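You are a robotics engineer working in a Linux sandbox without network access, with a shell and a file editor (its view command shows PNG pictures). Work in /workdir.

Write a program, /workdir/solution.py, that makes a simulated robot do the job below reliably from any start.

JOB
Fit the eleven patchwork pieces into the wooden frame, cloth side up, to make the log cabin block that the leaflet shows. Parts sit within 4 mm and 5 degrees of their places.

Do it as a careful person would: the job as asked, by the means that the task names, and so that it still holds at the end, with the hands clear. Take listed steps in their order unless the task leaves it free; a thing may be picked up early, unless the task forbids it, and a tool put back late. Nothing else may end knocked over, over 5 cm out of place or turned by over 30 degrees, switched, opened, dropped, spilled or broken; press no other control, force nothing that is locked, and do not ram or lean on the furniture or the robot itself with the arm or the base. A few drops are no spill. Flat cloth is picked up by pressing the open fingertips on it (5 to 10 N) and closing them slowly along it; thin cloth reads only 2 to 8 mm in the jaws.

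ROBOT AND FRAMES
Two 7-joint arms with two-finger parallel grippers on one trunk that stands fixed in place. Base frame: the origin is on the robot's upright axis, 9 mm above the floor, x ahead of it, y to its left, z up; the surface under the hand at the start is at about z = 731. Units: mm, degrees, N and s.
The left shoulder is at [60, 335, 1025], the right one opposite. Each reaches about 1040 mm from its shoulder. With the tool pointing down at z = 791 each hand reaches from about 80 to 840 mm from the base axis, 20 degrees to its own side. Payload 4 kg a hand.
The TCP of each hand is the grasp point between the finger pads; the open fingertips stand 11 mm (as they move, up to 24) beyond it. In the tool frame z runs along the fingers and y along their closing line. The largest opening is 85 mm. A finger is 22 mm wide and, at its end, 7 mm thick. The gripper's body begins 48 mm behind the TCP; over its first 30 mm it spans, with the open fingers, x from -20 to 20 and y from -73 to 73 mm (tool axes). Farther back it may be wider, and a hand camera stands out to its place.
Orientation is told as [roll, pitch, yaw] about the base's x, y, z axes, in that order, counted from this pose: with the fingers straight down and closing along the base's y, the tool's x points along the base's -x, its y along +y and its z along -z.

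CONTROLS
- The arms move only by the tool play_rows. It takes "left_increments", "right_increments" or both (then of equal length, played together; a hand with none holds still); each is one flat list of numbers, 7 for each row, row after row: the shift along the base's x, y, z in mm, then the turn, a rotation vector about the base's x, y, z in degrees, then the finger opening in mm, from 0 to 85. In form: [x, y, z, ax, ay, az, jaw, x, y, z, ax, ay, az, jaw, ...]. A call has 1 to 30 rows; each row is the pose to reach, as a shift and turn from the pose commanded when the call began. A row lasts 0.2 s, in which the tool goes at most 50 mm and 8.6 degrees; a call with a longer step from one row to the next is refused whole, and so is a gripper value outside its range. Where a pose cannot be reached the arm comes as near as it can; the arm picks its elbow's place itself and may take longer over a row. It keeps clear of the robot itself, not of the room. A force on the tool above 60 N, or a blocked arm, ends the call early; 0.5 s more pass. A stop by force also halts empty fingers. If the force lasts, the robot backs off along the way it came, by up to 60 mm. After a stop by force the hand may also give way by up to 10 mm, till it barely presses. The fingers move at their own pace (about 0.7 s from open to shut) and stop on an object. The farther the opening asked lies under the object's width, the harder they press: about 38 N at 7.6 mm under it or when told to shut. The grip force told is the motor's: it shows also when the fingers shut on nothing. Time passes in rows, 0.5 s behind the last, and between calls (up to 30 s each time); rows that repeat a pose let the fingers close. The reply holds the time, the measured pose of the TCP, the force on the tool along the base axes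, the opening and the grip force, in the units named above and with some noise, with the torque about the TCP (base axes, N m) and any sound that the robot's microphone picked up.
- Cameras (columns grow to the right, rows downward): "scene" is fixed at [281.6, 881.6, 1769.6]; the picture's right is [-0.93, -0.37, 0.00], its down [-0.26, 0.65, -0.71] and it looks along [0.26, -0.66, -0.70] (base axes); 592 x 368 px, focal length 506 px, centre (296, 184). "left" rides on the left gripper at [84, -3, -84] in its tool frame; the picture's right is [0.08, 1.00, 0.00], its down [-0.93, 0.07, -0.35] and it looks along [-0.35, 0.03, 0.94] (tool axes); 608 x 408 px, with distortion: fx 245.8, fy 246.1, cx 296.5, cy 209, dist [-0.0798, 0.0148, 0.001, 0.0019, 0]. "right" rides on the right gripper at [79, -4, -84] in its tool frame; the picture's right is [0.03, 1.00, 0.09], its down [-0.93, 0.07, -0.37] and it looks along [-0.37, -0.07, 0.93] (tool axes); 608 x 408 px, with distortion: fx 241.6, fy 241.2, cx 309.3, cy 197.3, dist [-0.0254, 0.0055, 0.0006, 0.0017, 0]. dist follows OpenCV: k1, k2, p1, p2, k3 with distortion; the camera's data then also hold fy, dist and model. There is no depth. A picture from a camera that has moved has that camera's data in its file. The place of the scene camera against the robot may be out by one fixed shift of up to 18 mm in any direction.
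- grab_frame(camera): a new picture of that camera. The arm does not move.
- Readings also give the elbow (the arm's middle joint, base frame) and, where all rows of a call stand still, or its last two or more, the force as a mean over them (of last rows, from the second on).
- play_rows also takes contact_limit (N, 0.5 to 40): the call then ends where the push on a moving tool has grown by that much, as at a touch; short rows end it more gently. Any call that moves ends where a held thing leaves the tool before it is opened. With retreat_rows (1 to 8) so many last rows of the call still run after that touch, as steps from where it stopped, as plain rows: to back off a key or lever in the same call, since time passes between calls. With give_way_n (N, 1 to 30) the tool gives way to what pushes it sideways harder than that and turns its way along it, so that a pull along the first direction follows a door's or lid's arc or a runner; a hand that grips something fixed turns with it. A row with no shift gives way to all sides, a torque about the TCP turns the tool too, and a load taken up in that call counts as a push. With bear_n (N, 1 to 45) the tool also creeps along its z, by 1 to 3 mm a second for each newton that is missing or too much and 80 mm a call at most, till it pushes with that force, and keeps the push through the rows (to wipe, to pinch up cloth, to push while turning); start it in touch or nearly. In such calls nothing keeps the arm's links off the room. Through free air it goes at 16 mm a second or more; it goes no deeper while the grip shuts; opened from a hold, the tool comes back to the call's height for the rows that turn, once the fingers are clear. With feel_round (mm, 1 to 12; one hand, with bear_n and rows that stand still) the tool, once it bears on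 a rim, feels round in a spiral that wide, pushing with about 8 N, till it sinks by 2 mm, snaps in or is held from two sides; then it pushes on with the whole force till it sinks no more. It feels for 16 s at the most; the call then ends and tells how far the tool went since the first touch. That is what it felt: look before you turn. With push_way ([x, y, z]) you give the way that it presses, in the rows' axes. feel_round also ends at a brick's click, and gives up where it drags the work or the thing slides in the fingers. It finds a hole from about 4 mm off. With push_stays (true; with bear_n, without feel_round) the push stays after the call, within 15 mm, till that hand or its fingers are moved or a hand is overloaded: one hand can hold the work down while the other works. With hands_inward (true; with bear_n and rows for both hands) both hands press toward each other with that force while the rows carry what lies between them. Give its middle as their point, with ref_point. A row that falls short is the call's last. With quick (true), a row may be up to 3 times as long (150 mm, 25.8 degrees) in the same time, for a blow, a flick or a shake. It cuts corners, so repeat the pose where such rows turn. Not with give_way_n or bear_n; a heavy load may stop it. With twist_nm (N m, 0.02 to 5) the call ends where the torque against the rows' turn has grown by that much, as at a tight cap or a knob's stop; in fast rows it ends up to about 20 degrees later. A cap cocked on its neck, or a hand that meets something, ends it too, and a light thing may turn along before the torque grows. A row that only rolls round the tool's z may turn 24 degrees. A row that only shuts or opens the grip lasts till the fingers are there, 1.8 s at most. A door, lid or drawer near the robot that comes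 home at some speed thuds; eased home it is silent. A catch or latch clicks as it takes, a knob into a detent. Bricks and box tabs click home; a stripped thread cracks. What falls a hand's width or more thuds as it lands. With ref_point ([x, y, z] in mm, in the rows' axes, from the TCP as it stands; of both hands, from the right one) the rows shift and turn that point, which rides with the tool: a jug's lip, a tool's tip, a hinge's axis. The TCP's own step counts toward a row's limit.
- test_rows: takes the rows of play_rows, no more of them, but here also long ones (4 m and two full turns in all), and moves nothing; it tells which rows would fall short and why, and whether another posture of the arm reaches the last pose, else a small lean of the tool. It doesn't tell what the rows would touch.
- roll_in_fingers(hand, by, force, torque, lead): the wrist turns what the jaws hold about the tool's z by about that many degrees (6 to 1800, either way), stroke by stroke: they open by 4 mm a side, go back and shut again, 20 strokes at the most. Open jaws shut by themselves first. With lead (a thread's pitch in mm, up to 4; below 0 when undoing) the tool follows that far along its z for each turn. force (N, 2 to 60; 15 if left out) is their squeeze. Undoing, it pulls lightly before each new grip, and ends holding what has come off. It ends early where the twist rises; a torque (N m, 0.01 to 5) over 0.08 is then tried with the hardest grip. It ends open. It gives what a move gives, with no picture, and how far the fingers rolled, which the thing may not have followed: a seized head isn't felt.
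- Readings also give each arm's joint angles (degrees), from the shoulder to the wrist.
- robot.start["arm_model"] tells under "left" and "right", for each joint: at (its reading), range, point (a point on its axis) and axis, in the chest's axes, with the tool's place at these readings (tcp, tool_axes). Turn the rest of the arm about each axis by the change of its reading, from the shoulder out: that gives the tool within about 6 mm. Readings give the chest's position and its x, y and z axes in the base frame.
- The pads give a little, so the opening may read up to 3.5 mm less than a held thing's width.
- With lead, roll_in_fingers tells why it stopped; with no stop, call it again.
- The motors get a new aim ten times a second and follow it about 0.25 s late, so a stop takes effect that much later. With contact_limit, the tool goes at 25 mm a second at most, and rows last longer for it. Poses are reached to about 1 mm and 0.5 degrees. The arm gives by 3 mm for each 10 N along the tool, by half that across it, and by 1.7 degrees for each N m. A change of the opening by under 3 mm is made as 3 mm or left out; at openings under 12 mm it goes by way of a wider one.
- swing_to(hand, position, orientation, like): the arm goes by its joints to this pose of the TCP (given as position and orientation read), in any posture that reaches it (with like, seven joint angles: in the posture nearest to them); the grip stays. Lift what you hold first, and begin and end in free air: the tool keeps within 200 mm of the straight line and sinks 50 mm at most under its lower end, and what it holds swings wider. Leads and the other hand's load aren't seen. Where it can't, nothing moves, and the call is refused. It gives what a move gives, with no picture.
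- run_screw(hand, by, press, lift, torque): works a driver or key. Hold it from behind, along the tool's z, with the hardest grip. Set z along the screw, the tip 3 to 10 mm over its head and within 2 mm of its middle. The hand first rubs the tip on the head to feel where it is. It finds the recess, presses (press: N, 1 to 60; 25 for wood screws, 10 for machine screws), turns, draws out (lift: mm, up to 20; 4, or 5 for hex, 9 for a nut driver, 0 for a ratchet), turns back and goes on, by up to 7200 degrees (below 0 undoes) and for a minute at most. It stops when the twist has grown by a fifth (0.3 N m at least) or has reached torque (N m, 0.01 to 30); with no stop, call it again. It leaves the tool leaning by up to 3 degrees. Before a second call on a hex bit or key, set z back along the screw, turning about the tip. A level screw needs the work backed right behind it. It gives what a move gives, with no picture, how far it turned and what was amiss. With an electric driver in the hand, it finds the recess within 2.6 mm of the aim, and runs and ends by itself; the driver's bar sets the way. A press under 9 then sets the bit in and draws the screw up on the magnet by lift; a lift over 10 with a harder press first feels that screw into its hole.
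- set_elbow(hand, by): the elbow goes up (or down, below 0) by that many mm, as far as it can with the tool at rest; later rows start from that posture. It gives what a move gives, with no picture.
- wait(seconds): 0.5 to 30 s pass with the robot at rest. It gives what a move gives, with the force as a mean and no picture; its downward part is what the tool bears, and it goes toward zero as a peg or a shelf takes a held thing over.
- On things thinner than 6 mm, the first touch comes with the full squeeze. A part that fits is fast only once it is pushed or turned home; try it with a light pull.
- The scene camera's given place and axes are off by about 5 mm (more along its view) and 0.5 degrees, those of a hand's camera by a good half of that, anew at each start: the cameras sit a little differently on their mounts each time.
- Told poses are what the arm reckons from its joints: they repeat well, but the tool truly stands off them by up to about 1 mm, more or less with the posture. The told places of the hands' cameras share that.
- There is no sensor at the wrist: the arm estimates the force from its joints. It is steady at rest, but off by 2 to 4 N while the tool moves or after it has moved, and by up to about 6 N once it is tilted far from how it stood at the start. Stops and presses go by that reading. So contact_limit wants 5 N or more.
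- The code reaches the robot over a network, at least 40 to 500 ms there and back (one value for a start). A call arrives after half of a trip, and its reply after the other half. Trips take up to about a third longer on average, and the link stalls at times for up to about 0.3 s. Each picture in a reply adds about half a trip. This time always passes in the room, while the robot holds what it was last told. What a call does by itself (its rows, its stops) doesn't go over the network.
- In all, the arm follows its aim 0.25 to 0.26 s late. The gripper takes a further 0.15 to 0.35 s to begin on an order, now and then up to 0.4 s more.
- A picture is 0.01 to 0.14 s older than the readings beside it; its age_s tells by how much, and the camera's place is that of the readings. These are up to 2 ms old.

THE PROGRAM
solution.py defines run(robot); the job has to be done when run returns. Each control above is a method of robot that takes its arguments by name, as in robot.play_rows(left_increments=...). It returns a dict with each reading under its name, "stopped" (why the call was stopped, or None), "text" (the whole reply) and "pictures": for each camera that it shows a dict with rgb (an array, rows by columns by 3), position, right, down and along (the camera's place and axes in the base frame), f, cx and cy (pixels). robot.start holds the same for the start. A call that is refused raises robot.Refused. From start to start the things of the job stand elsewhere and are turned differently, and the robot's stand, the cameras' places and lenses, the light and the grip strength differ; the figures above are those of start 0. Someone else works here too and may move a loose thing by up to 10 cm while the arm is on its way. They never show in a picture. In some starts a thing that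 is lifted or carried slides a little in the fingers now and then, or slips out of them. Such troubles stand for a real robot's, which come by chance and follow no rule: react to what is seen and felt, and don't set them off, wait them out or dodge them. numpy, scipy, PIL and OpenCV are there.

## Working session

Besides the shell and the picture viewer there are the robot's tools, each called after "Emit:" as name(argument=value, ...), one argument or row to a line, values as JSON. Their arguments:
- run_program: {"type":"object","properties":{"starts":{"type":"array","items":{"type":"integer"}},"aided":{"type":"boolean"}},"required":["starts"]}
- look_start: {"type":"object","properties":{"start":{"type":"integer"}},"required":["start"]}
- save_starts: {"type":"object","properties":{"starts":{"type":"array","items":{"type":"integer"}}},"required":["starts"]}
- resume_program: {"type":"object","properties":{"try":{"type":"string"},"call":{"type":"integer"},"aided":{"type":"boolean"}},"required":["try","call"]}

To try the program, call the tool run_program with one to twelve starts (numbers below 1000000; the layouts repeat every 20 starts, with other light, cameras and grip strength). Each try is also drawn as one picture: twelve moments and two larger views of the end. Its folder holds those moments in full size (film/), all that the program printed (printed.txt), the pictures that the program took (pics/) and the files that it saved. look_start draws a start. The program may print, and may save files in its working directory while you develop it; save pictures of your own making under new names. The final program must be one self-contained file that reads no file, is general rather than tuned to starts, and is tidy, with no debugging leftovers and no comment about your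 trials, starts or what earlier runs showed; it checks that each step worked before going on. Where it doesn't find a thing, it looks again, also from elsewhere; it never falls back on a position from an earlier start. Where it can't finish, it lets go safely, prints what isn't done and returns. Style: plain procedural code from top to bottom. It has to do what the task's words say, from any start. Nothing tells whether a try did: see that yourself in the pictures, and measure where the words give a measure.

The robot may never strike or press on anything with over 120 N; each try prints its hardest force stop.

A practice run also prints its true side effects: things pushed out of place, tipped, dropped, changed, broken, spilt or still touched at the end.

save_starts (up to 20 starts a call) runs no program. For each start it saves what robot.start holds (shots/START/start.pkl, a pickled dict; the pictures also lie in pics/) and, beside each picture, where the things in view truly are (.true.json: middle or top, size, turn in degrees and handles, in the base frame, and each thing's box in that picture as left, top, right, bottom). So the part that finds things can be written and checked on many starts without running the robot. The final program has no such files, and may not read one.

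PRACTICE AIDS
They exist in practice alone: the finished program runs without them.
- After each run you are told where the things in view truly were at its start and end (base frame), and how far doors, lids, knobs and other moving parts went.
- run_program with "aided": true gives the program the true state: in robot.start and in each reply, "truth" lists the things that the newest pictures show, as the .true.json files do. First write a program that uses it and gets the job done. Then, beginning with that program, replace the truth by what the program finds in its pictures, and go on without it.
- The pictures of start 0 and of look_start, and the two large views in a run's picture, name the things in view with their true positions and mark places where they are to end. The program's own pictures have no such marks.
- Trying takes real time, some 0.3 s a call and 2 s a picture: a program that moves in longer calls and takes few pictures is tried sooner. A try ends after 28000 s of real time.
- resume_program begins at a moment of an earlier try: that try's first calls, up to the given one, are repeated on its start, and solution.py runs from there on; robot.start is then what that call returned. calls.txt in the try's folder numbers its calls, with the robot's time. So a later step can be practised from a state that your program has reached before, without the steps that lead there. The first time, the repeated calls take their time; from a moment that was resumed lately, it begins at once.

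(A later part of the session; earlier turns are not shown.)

Emit:
run_program(
  starts=[60,61,64,65,66,69,70,71],
  aided=true,
)

```text
start 60: the program ran to its end; ended at 730 s after 403 calls; force stops 0; side effects: none; picture: runs/017_start60/film.png
truly, at the start (base frame, mm): red patchwork square middle [557.0, 61.0, 748.0], turned 172.0 degrees; cream patchwork square middle [521.0, -110.0, 748.0], turned -38.0 degrees; yellow patchwork strip middle [805.0, -247.0, 748.0], turned -133.0 degrees; green patchwork strip middle [873.0, 243.0, 748.0], turned -72.0 degrees; teal patchwork strip middle [736.0, -294.0, 748.0], turned 160.0 degrees; pink patchwork strip middle [702.0, 116.0, 748.0], turned 179.0 degrees; white patchwork strip middle [733.0, 179.0, 748.0], turned -179.0 degrees; blue patchwork strip middle [578.0, -220.0, 748.0], turned 147.0 degrees; purple patchwork strip middle [772.0, 309.0, 748.0], turned 112.0 degrees; orange patchwork strip middle [660.0, -333.0, 748.0], turned -23.0 degrees; beige patchwork strip middle [644.0, -407.0, 748.0], turned 151.0 degrees; wooden block frame middle [687.0, -59.0, 747.0], turned -97.0 degrees; red-edged project board middle [687.0, -59.0, 736.0], turned -97.0 degrees
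truly, at the end (base frame, mm): red patchwork square middle [705.0, -44.0, 753.0], turned 174.0 degrees; cream patchwork square middle [701.0, -76.0, 753.0], turned 84.0 degrees; yellow patchwork strip middle [671.0, -56.0, 753.0], turned -96.0 degrees; green patchwork strip middle [692.0, -9.0, 753.0], turned 174.0 degrees; teal patchwork strip middle [738.0, -47.0, 753.0], turned 84.0 degrees; pink patchwork strip middle [697.0, -108.0, 753.0], turned 174.0 degrees; white patchwork strip middle [639.0, -51.0, 753.0], turned 84.0 degrees; blue patchwork strip middle [697.0, 23.0, 753.0], turned 174.0 degrees; purple patchwork strip middle [770.0, -50.0, 753.0], turned 83.0 degrees; orange patchwork strip middle [694.0, -139.0, 753.0], turned -6.0 degrees; beige patchwork strip middle [608.0, -48.0, 753.0], turned 84.0 degrees; pattern binder middle [865.0, -563.0, 900.0], turned -78.0 degrees
[86] bearings 0.81 31.97 [687.5 -59.2 739.8] missing ['blue'] ('binder out by', 10)
[115] doubtful blue [ 578.1 -220.5  747.8] 0.95 ('true', [578.0, -220.0, 748.0], 147.0, 0)
[263] laying stopped blue stopped in row 14 [2.9, 0.0, 0.0] [-0.1 -0.4 10.3]
[264] set aside blue [ -75.6 -175.    27.8]
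[408] not there any more teal 0.0 [0. 0. 0.] ('true', [678.0, -227.0, 748.0], 161.0, 0)
[413] sight teal right 0.0 [ 9.7 14.   0. ] True ('true', [678.0, -227.0, 748.0], 161.0, 0)
[461] indirect green grasp ('left', 10, 8) slide None
[472] set aside green [-84.5 171.2  32. ]
[647] laying stopped red stopped in row 22 [0.3, 4.0, 0.1] [0.1 0.8 4.5]
[648] set aside red [-78.2 175.   34. ]
[679] laying stopped red stopped in row 22 [-1.9, 3.2, 0.4] [0.2 1.  5.1]
[680] set aside red [-77.6 175.   34.3]
All eleven pieces are fitted.

start 61: the program ran to its end; ended at 608 s after 334 calls; force stops 0; side effects: none; picture: runs/017_start61/film.png
truly, at the start (base frame, mm): red patchwork square middle [548.0, 298.0, 758.0], turned 119.0 degrees; cream patchwork square middle [505.0, -24.0, 758.0], turned -167.0 degrees; yellow patchwork strip middle [790.0, 240.0, 758.0], turned 52.0 degrees; green patchwork strip middle [639.0, -266.0, 758.0], turned -41.0 degrees; teal patchwork strip middle [709.0, 113.0, 758.0], turned 178.0 degrees; pink patchwork strip middle [766.0, -310.0, 758.0], turned -74.0 degrees; white patchwork strip middle [672.0, 172.0, 758.0], turned -173.0 degrees; blue patchwork strip middle [636.0, -421.0, 758.0], turned -143.0 degrees; purple patchwork strip middle [618.0, -320.0, 758.0], turned -20.0 degrees; orange patchwork strip middle [466.0, -189.0, 757.0], turned 129.0 degrees; beige patchwork strip middle [668.0, 318.0, 758.0], turned -122.0 degrees; wooden block frame middle [655.0, -52.0, 757.0], turned -94.0 degrees; red-edged project board middle [655.0, -52.0, 746.0], turned -94.0 degrees
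truly, at the end (base frame, mm): red patchwork square middle [671.0, -36.0, 763.0], turned 86.0 degrees; cream patchwork square middle [670.0, -68.0, 763.0], turned 176.0 degrees; yellow patchwork strip middle [639.0, -50.0, 763.0], turned -94.0 degrees; green patchwork strip middle [659.0, -2.0, 763.0], turned -4.0 degrees; teal patchwork strip middle [706.0, -37.0, 763.0], turned -94.0 degrees; pink patchwork strip middle [667.0, -99.0, 763.0], turned -4.0 degrees; white patchwork strip middle [608.0, -47.0, 763.0], turned -94.0 degrees; blue patchwork strip middle [661.0, 29.0, 763.0], turned -4.0 degrees; purple patchwork strip middle [737.0, -41.0, 763.0], turned 86.0 degrees; orange patchwork strip middle [666.0, -130.0, 763.0], turned 176.0 degrees; beige patchwork strip middle [577.0, -44.0, 763.0], turned -94.0 degrees; pattern binder middle [815.0, -592.0, 899.0], turned -87.0 degrees; orange thread reel middle [476.0, 696.0, 761.0], turned -101.0 degrees; case middle [695.0, 737.0, 768.0], turned -94.0 degrees
[84] bearings 0.82 31.35 [655.3 -51.6 750. ] missing [] ('binder out by', -2)
[143] indirect orange grasp ('right', 0, 0) slide None
[152] set aside orange [-200.  -134.2   18.1]
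All eleven pieces are fitted.

start 64: the program ran to its end; ended at 736 s after 389 calls; force stops 0; side effects: none; picture: runs/017_start64/film.png
truly, at the start (base frame, mm): red patchwork square middle [545.0, 295.0, 748.0], turned 126.0 degrees; cream patchwork square middle [556.0, -39.0, 746.0], turned -120.0 degrees; yellow patchwork strip middle [730.0, 429.0, 748.0], turned -63.0 degrees; green patchwork strip middle [862.0, -37.0, 748.0], turned 147.0 degrees; teal patchwork strip middle [826.0, -92.0, 748.0], turned -6.0 degrees; pink patchwork strip middle [754.0, 289.0, 748.0], turned 38.0 degrees; white patchwork strip middle [632.0, -169.0, 748.0], turned 87.0 degrees; blue patchwork strip middle [711.0, 349.0, 748.0], turned -175.0 degrees; purple patchwork strip middle [764.0, -149.0, 748.0], turned -4.0 degrees; orange patchwork strip middle [731.0, 504.0, 747.0], turned -2.0 degrees; beige patchwork strip middle [779.0, -268.0, 747.0], turned -153.0 degrees; wooden block frame middle [710.0, 113.0, 747.0], turned -82.0 degrees; red-edged project board middle [710.0, 113.0, 736.0], turned -82.0 degrees
truly, at the end (base frame, mm): red patchwork square middle [722.0, 129.0, 753.0], turned 98.0 degrees; cream patchwork square middle [726.0, 97.0, 753.0], turned 98.0 degrees; yellow patchwork strip middle [693.0, 110.0, 753.0], turned -82.0 degrees; green patchwork strip middle [704.0, 157.0, 753.0], turned -172.0 degrees; teal patchwork strip middle [754.0, 132.0, 753.0], turned 98.0 degrees; pink patchwork strip middle [730.0, 67.0, 753.0], turned 8.0 degrees; white patchwork strip middle [664.0, 104.0, 753.0], turned 98.0 degrees; blue patchwork strip middle [700.0, 187.0, 753.0], turned -172.0 degrees; purple patchwork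 strip middle [784.0, 136.0, 753.0], turned -82.0 degrees; orange patchwork strip middle [734.0, 37.0, 753.0], turned 8.0 degrees; beige patchwork strip middle [634.0, 101.0, 753.0], turned -82.0 degrees; case middle [601.0, 855.0, 760.0], turned -82.0 degrees
[87] bearings 0.8 30.24 [710.  112.5 740.1] missing [] ('binder out by', 2)
[109] indirect beige grasp ('right', 0, 0) slide None
[118] set aside beige [-200.  -309.8   17.9]
[179] indirect orange grasp ('left', 0, 0) slide None
[191] set aside orange [-145.3  333.1   17.9]
[487] confirm teal -0.13 0.97 [ 0.7 -1.4 -0.   3.2] [ 0.3 -1.9  0.6  0.   0.1  0.4]
[533] confirm green 0.47 0.5 [-1.3  0.9 -0.   0.2] [-0.4  0.1  0.6  0.  -0.4 -0. ]
[558] no push for yellow
[566] confirm yellow 0.44 0.99 [  1.2 -13.3  -0.    0.3] [  1.9 -13.1   0.6   0.   -0.3   0.6]
[578] corrected yellow [  1.5 -12.9  -0.    0.6]
[597] indirect cream grasp ('right', 0, 0) slide None
[606] set aside cream [-121.8 -175.    28.2]
[636] slid cream [0.  0.  3.9] -0.01 0.26
[636] set aside cream [-106.7 -175.    34.5]
[641] slid cream [ 0.  -0.2 -0.9] -0.02 0.44
[662] slid cream [0.  0.  0.1] -0.14 0.41
All eleven pieces are fitted.

start 65: the program ran to its end; ended at 608 s after 331 calls; force stops 0; side effects: none; picture: runs/017_start65/film.png
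truly, at the start (base frame, mm): red patchwork square middle [522.0, 25.0, 758.0], turned -58.0 degrees; cream patchwork square middle [597.0, -215.0, 758.0], turned 47.0 degrees; yellow patchwork strip middle [808.0, 260.0, 758.0], turned -104.0 degrees; green patchwork strip middle [733.0, -198.0, 758.0], turned -15.0 degrees; teal patchwork strip middle [733.0, 138.0, 758.0], turned -166.0 degrees; pink patchwork strip middle [782.0, -250.0, 758.0], turned -161.0 degrees; white patchwork strip middle [668.0, 173.0, 758.0], turned -146.0 degrees; blue patchwork strip middle [553.0, -319.0, 758.0], turned -83.0 degrees; purple patchwork strip middle [740.0, -330.0, 758.0], turned 6.0 degrees; orange patchwork strip middle [685.0, 323.0, 758.0], turned 157.0 degrees; beige patchwork strip middle [740.0, -408.0, 758.0], turned 3.0 degrees; wooden block frame middle [682.0, -47.0, 757.0], turned -84.0 degrees; red-edged project board middle [682.0, -47.0, 745.0], turned -84.0 degrees
truly, at the end (base frame, mm): red patchwork square middle [696.0, -32.0, 763.0], turned -84.0 degrees; cream patchwork square middle [699.0, -62.0, 763.0], turned -174.0 degrees; yellow patchwork strip middle [666.0, -48.0, 763.0], turned 96.0 degrees; green patchwork strip middle [676.0, 0.0, 763.0], turned 6.0 degrees; teal patchwork strip middle [727.0, -27.0, 763.0], turned 95.0 degrees; pink patchwork strip middle [704.0, -93.0, 763.0], turned -174.0 degrees; white patchwork strip middle [635.0, -52.0, 763.0], turned -84.0 degrees; blue patchwork strip middle [674.0, 30.0, 763.0], turned 6.0 degrees; purple patchwork strip middle [758.0, -24.0, 763.0], turned 96.0 degrees; orange patchwork strip middle [705.0, -123.0, 763.0], turned 6.0 degrees; beige patchwork strip middle [605.0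, -55.0, 763.0], turned 96.0 degrees; case middle [597.0, 698.0, 768.0], turned -84.0 degrees
[86] bearings 0.81 30.8 [682.1 -46.2 749.5] missing [] ('binder out by', 8)
[452] indirect yellow grasp ('left', -5, 2) slide None
[462] set aside yellow [-34.6 177.1  28.4]
[539] slid cream [ 0.   0.1 -0.4] 1.42 0.43
All eleven pieces are fitted.

start 66: the program ran to its end; ended at 702 s after 347 calls; force stops 0; side effects: none; picture: runs/017_start66/film.png
truly, at the start (base frame, mm): red patchwork square middle [539.0, 159.0, 751.0], turned -39.0 degrees; cream patchwork square middle [541.0, 101.0, 751.0], turned -80.0 degrees; yellow patchwork strip middle [812.0, 254.0, 751.0], turned 157.0 degrees; green patchwork strip middle [624.0, -251.0, 751.0], turned -132.0 degrees; teal patchwork strip middle [682.0, 110.0, 751.0], turned -159.0 degrees; pink patchwork strip middle [804.0, -308.0, 751.0], turned 75.0 degrees; white patchwork strip middle [549.0, -282.0, 751.0], turned -96.0 degrees; blue patchwork strip middle [701.0, 172.0, 751.0], turned -4.0 degrees; purple patchwork strip middle [629.0, 234.0, 751.0], turned -10.0 degrees; orange patchwork strip middle [674.0, -330.0, 751.0], turned 8.0 degrees; beige patchwork strip middle [679.0, -421.0, 751.0], turned 175.0 degrees; wooden block frame middle [668.0, -59.0, 749.0], turned -93.0 degrees; red-edged project board middle [668.0, -59.0, 738.0], turned -93.0 degrees
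truly, at the end (base frame, mm): red patchwork square middle [684.0, -43.0, 756.0], turned -93.0 degrees; cream patchwork square middle [682.0, -77.0, 756.0], turned 177.0 degrees; yellow patchwork strip middle [650.0, -60.0, 756.0], turned 87.0 degrees; green patchwork strip middle [672.0, -8.0, 756.0], turned -3.0 degrees; teal patchwork strip middle [720.0, -45.0, 756.0], turned 87.0 degrees; pink patchwork strip middle [681.0, -111.0, 756.0], turned -3.0 degrees; white patchwork strip middle [617.0, -56.0, 756.0], turned -93.0 degrees; blue patchwork strip middle [673.0, 25.0, 756.0], turned -3.0 degrees; purple patchwork strip middle [753.0, -47.0, 756.0], turned -93.0 degrees; orange patchwork strip middle [680.0, -145.0, 756.0], turned -3.0 degrees; beige patchwork strip middle [583.0, -55.0, 756.0], turned -93.0 degrees; pattern binder middle [864.0, -624.0, 896.0], turned -96.0 degrees
[97] bearings 0.85 33.39 [667.2 -59.3 741.5] missing [] ('binder out by', -2)
[126] set aside beige [-200.    20.7   22.4]
[147] sight beige right 0.75 [0.2 1.1 0. ] True ('true', [468.0, -46.0, 742.0], -93.0, 0)
[292] not there any more blue 0.0 [0.1 0.1 0.1 0.1] ('true', [653.0, 224.0, 751.0], -3.0, 0)
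[299] sight blue left 0.0 [-13.8 -16.7   0. ] True ('true', [653.0, 224.0, 751.0], -3.0, 0)
All eleven pieces are fitted.

start 69: the program ran to its end; ended at 608 s after 327 calls; force stops 0; side effects: none; picture: runs/017_start69/film.png
truly, at the start (base frame, mm): red patchwork square middle [496.0, 228.0, 755.0], turned -130.0 degrees; cream patchwork square middle [503.0, 5.0, 755.0], turned -109.0 degrees; yellow patchwork strip middle [800.0, 335.0, 755.0], turned 0.0 degrees; green patchwork strip middle [637.0, -97.0, 755.0], turned 12.0 degrees; teal patchwork strip middle [618.0, 233.0, 755.0], turned -164.0 degrees; pink patchwork strip middle [756.0, -133.0, 755.0], turned -170.0 degrees; white patchwork strip middle [495.0, -204.0, 755.0], turned 161.0 degrees; blue patchwork strip middle [680.0, 358.0, 755.0], turned 157.0 degrees; purple patchwork strip middle [685.0, -195.0, 755.0], turned 177.0 degrees; orange patchwork strip middle [727.0, 442.0, 755.0], turned 16.0 degrees; beige patchwork strip middle [758.0, -289.0, 755.0], turned -39.0 degrees; wooden block frame middle [648.0, 76.0, 754.0], turned -88.0 degrees; red-edged project board middle [648.0, 76.0, 742.0], turned -88.0 degrees
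truly, at the end (base frame, mm): red patchwork square middle [663.0, 92.0, 760.0], turned -179.0 degrees; cream patchwork square middle [664.0, 58.0, 760.0], turned -89.0 degrees; yellow patchwork strip middle [629.0, 74.0, 760.0], turned -89.0 degrees; green patchwork strip middle [646.0, 128.0, 760.0], turned -179.0 degrees; teal patchwork strip middle [700.0, 96.0, 760.0], turned -89.0 degrees; pink patchwork strip middle [665.0, 24.0, 760.0], turned -179.0 degrees; white patchwork strip middle [596.0, 74.0, 760.0], turned 91.0 degrees; blue patchwork strip middle [646.0, 162.0, 760.0], turned -179.0 degrees; purple patchwork strip middle [733.0, 95.0, 760.0], turned -89.0 degrees; orange patchwork strip middle [666.0, -9.0, 760.0], turned 1.0 degrees; beige patchwork strip middle [562.0, 74.0, 760.0], turned -89.0 degrees; pattern binder middle [887.0, -461.0, 888.0], turned -92.0 degrees
[87] bearings 0.87 33.94 [647.7  76.2 745.7] missing [] ('binder out by', -3)
[119] SLIP stopped in row 16 [580.   91.4 815. ]
Trouble: the beige piece slipped out of the fingers
[133] sight beige left 0.68 [ 1.9  2.9 -0. ] True ('true', [582.0, 75.0, 760.0], -89.0, 0)
[141] corrected beige [  0.8 -19.7  -0.   -1.1]
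[514] sight cream right 0.76 [-0.5 -0.8 -0. ] True ('true', [503.0, 5.0, 755.0], -109.0, 0)
All eleven pieces are fitted.

start 70: the program ran to its end; ended at 943 s after 453 calls; force stops 0; side effects: none; picture: runs/017_start70/film.png
truly, at the start (base frame, mm): red patchwork square middle [551.0, 214.0, 750.0], turned -150.0 degrees; cream patchwork square middle [476.0, -146.0, 745.0], turned 84.0 degrees; yellow patchwork strip middle [686.0, 388.0, 745.0], turned 10.0 degrees; green patchwork strip middle [622.0, -190.0, 750.0], turned 49.0 degrees; teal patchwork strip middle [726.0, -233.0, 750.0], turned -25.0 degrees; pink patchwork strip middle [781.0, 173.0, 750.0], turned 134.0 degrees; white patchwork strip middle [663.0, 238.0, 750.0], turned -116.0 degrees; blue patchwork strip middle [561.0, -258.0, 750.0], turned -70.0 degrees; purple patchwork strip middle [613.0, 303.0, 750.0], turned -91.0 degrees; orange patchwork strip middle [694.0, -300.0, 750.0], turned 177.0 degrees; beige patchwork strip middle [702.0, -357.0, 750.0], turned -6.0 degrees; wooden block frame middle [648.0, -11.0, 749.0], turned -88.0 degrees; red-edged project board middle [648.0, -11.0, 738.0], turned -88.0 degrees
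truly, at the end (base frame, mm): red patchwork square middle [664.0, 0.0, 754.0], turned -178.0 degrees; cream patchwork square middle [664.0, -30.0, 754.0], turned 92.0 degrees; yellow patchwork strip middle [632.0, -13.0, 754.0], turned -88.0 degrees; green patchwork strip middle [646.0, 32.0, 754.0], turned -178.0 degrees; teal patchwork strip middle [694.0, 2.0, 754.0], turned -88.0 degrees; pink patchwork strip middle [666.0, -59.0, 754.0], turned -178.0 degrees; white patchwork strip middle [603.0, -16.0, 754.0], turned -88.0 degrees; blue patchwork strip middle [646.0, 62.0, 754.0], turned 2.0 degrees; purple patchwork strip middle [723.0, 4.0, 754.0], turned -88.0 degrees; orange patchwork strip middle [666.0, -89.0, 754.0], turned -178.0 degrees; beige patchwork strip middle [573.0, -17.0, 754.0], turned 92.0 degrees; pattern binder middle [887.0, -536.0, 903.0], turned -95.0 degrees
[101] bearings 0.73 29.76 [646.9 -10.6 741.4] missing ['cream'] ('binder out by', 5)
[152] SLIP stopped in row 8  [590.5  10.5 816. ]
Trouble: the beige piece slipped out of the fingers
[168] indirect beige grasp ('left', 0, 1) slide None
[180] set aside beige [-200.    34.4   18.2]
[549] bad opening teal 17.3
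[559] sight teal right 0.0 [ 26.5 -13.    0. ] True ('true', [766.0, -174.0, 750.0], -18.0, 0)
[677] indirect yellow grasp ('left', -5, 4) slide None
[691] set aside yellow [-12.4 172.9  32.9]
[766] indirect cream grasp ('right', 0, 0) slide None
[777] SLIP stopped in row 3  [ 470.  -145.2  800.4]
Trouble: the cream piece slipped out of the fingers
[785] indirect cream grasp ('right', 0, 0) slide None
[799] set aside cream [-124.9 -175.    27.7]
[843] SLIP stopped in row 21 [663.7 -15.4 785.5]
Trouble: the cream piece slipped out of the fingers
All eleven pieces are fitted.

start 71: the program ran to its end; ended at 682 s after 370 calls; force stops 0; side effects: none; picture: runs/017_start71/film.png
truly, at the start (base frame, mm): red patchwork square middle [489.0, 81.0, 757.0], turned 82.0 degrees; cream patchwork square middle [534.0, -228.0, 757.0], turned -89.0 degrees; yellow patchwork strip middle [797.0, 205.0, 756.0], turned 127.0 degrees; green patchwork strip middle [731.0, -240.0, 757.0], turned -5.0 degrees; teal patchwork strip middle [733.0, -299.0, 757.0], turned -21.0 degrees; pink patchwork strip middle [607.0, 95.0, 757.0], turned -170.0 degrees; white patchwork strip middle [631.0, 328.0, 754.0], turned -64.0 degrees; blue patchwork strip middle [512.0, -324.0, 757.0], turned 133.0 degrees; purple patchwork strip middle [577.0, 238.0, 757.0], turned 159.0 degrees; orange patchwork strip middle [684.0, -350.0, 757.0], turned -14.0 degrees; beige patchwork strip middle [660.0, -424.0, 757.0], turned -178.0 degrees; wooden block frame middle [633.0, -75.0, 756.0], turned -89.0 degrees; red-edged project board middle [633.0, -75.0, 744.0], turned -89.0 degrees; tomato pincushion middle [905.0, 333.0, 760.0]
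truly, at the end (base frame, mm): red patchwork square middle [648.0, -58.0, 762.0], turned 92.0 degrees; cream patchwork square middle [649.0, -92.0, 762.0], turned 2.0 degrees; yellow patchwork strip middle [615.0, -74.0, 762.0], turned -88.0 degrees; green patchwork strip middle [632.0, -22.0, 762.0], turned 2.0 degrees; teal patchwork strip middle [685.0, -55.0, 762.0], turned -88.0 degrees; pink patchwork strip middle [651.0, -126.0, 762.0], turned -178.0 degrees; white patchwork strip middle [581.0, -77.0, 762.0], turned -88.0 degrees; blue patchwork strip middle [629.0, 12.0, 762.0], turned -178.0 degrees; purple patchwork strip middle [719.0, -54.0, 762.0], turned -88.0 degrees; orange patchwork strip middle [654.0, -160.0, 762.0], turned 2.0 degrees; beige patchwork strip middle [547.0, -77.0, 762.0], turned -88.0 degrees; orange thread reel middle [401.0, 646.0, 757.0], turned -89.0 degrees; case middle [609.0, 675.0, 765.0], turned -89.0 degrees; pattern binder middle [889.0, -610.0, 891.0], turned -89.0 degrees; tomato pincushion middle [905.0, 333.0, 760.0]
[86] bearings 0.82 34.08 [633.4 -75.  747.7] missing ['cream'] ('binder out by', 58)
[288] indirect white grasp ('left', 0, 0) slide None
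[297] set aside white [  0.6 250.   27. ]
[485] indirect yellow grasp ('left', 5, 4) slide None
[496] set aside yellow [ -9.8 198.1  31.1]
[580] slid cream [-0.   0.   2.5] -6.14 0.37
[581] slid cream [0.  0.  2.6] -6.78 0.36
[588] laying stopped cream stopped in row 19 [-2.3, -0.6, -2.3] [-0.2  0.1 11.4]
[589] set aside cream [ -3.  200.   31.4]
[593] slid cream [-0.   0.1  2. ] -5.61 0.47
All eleven pieces are fitted.
```

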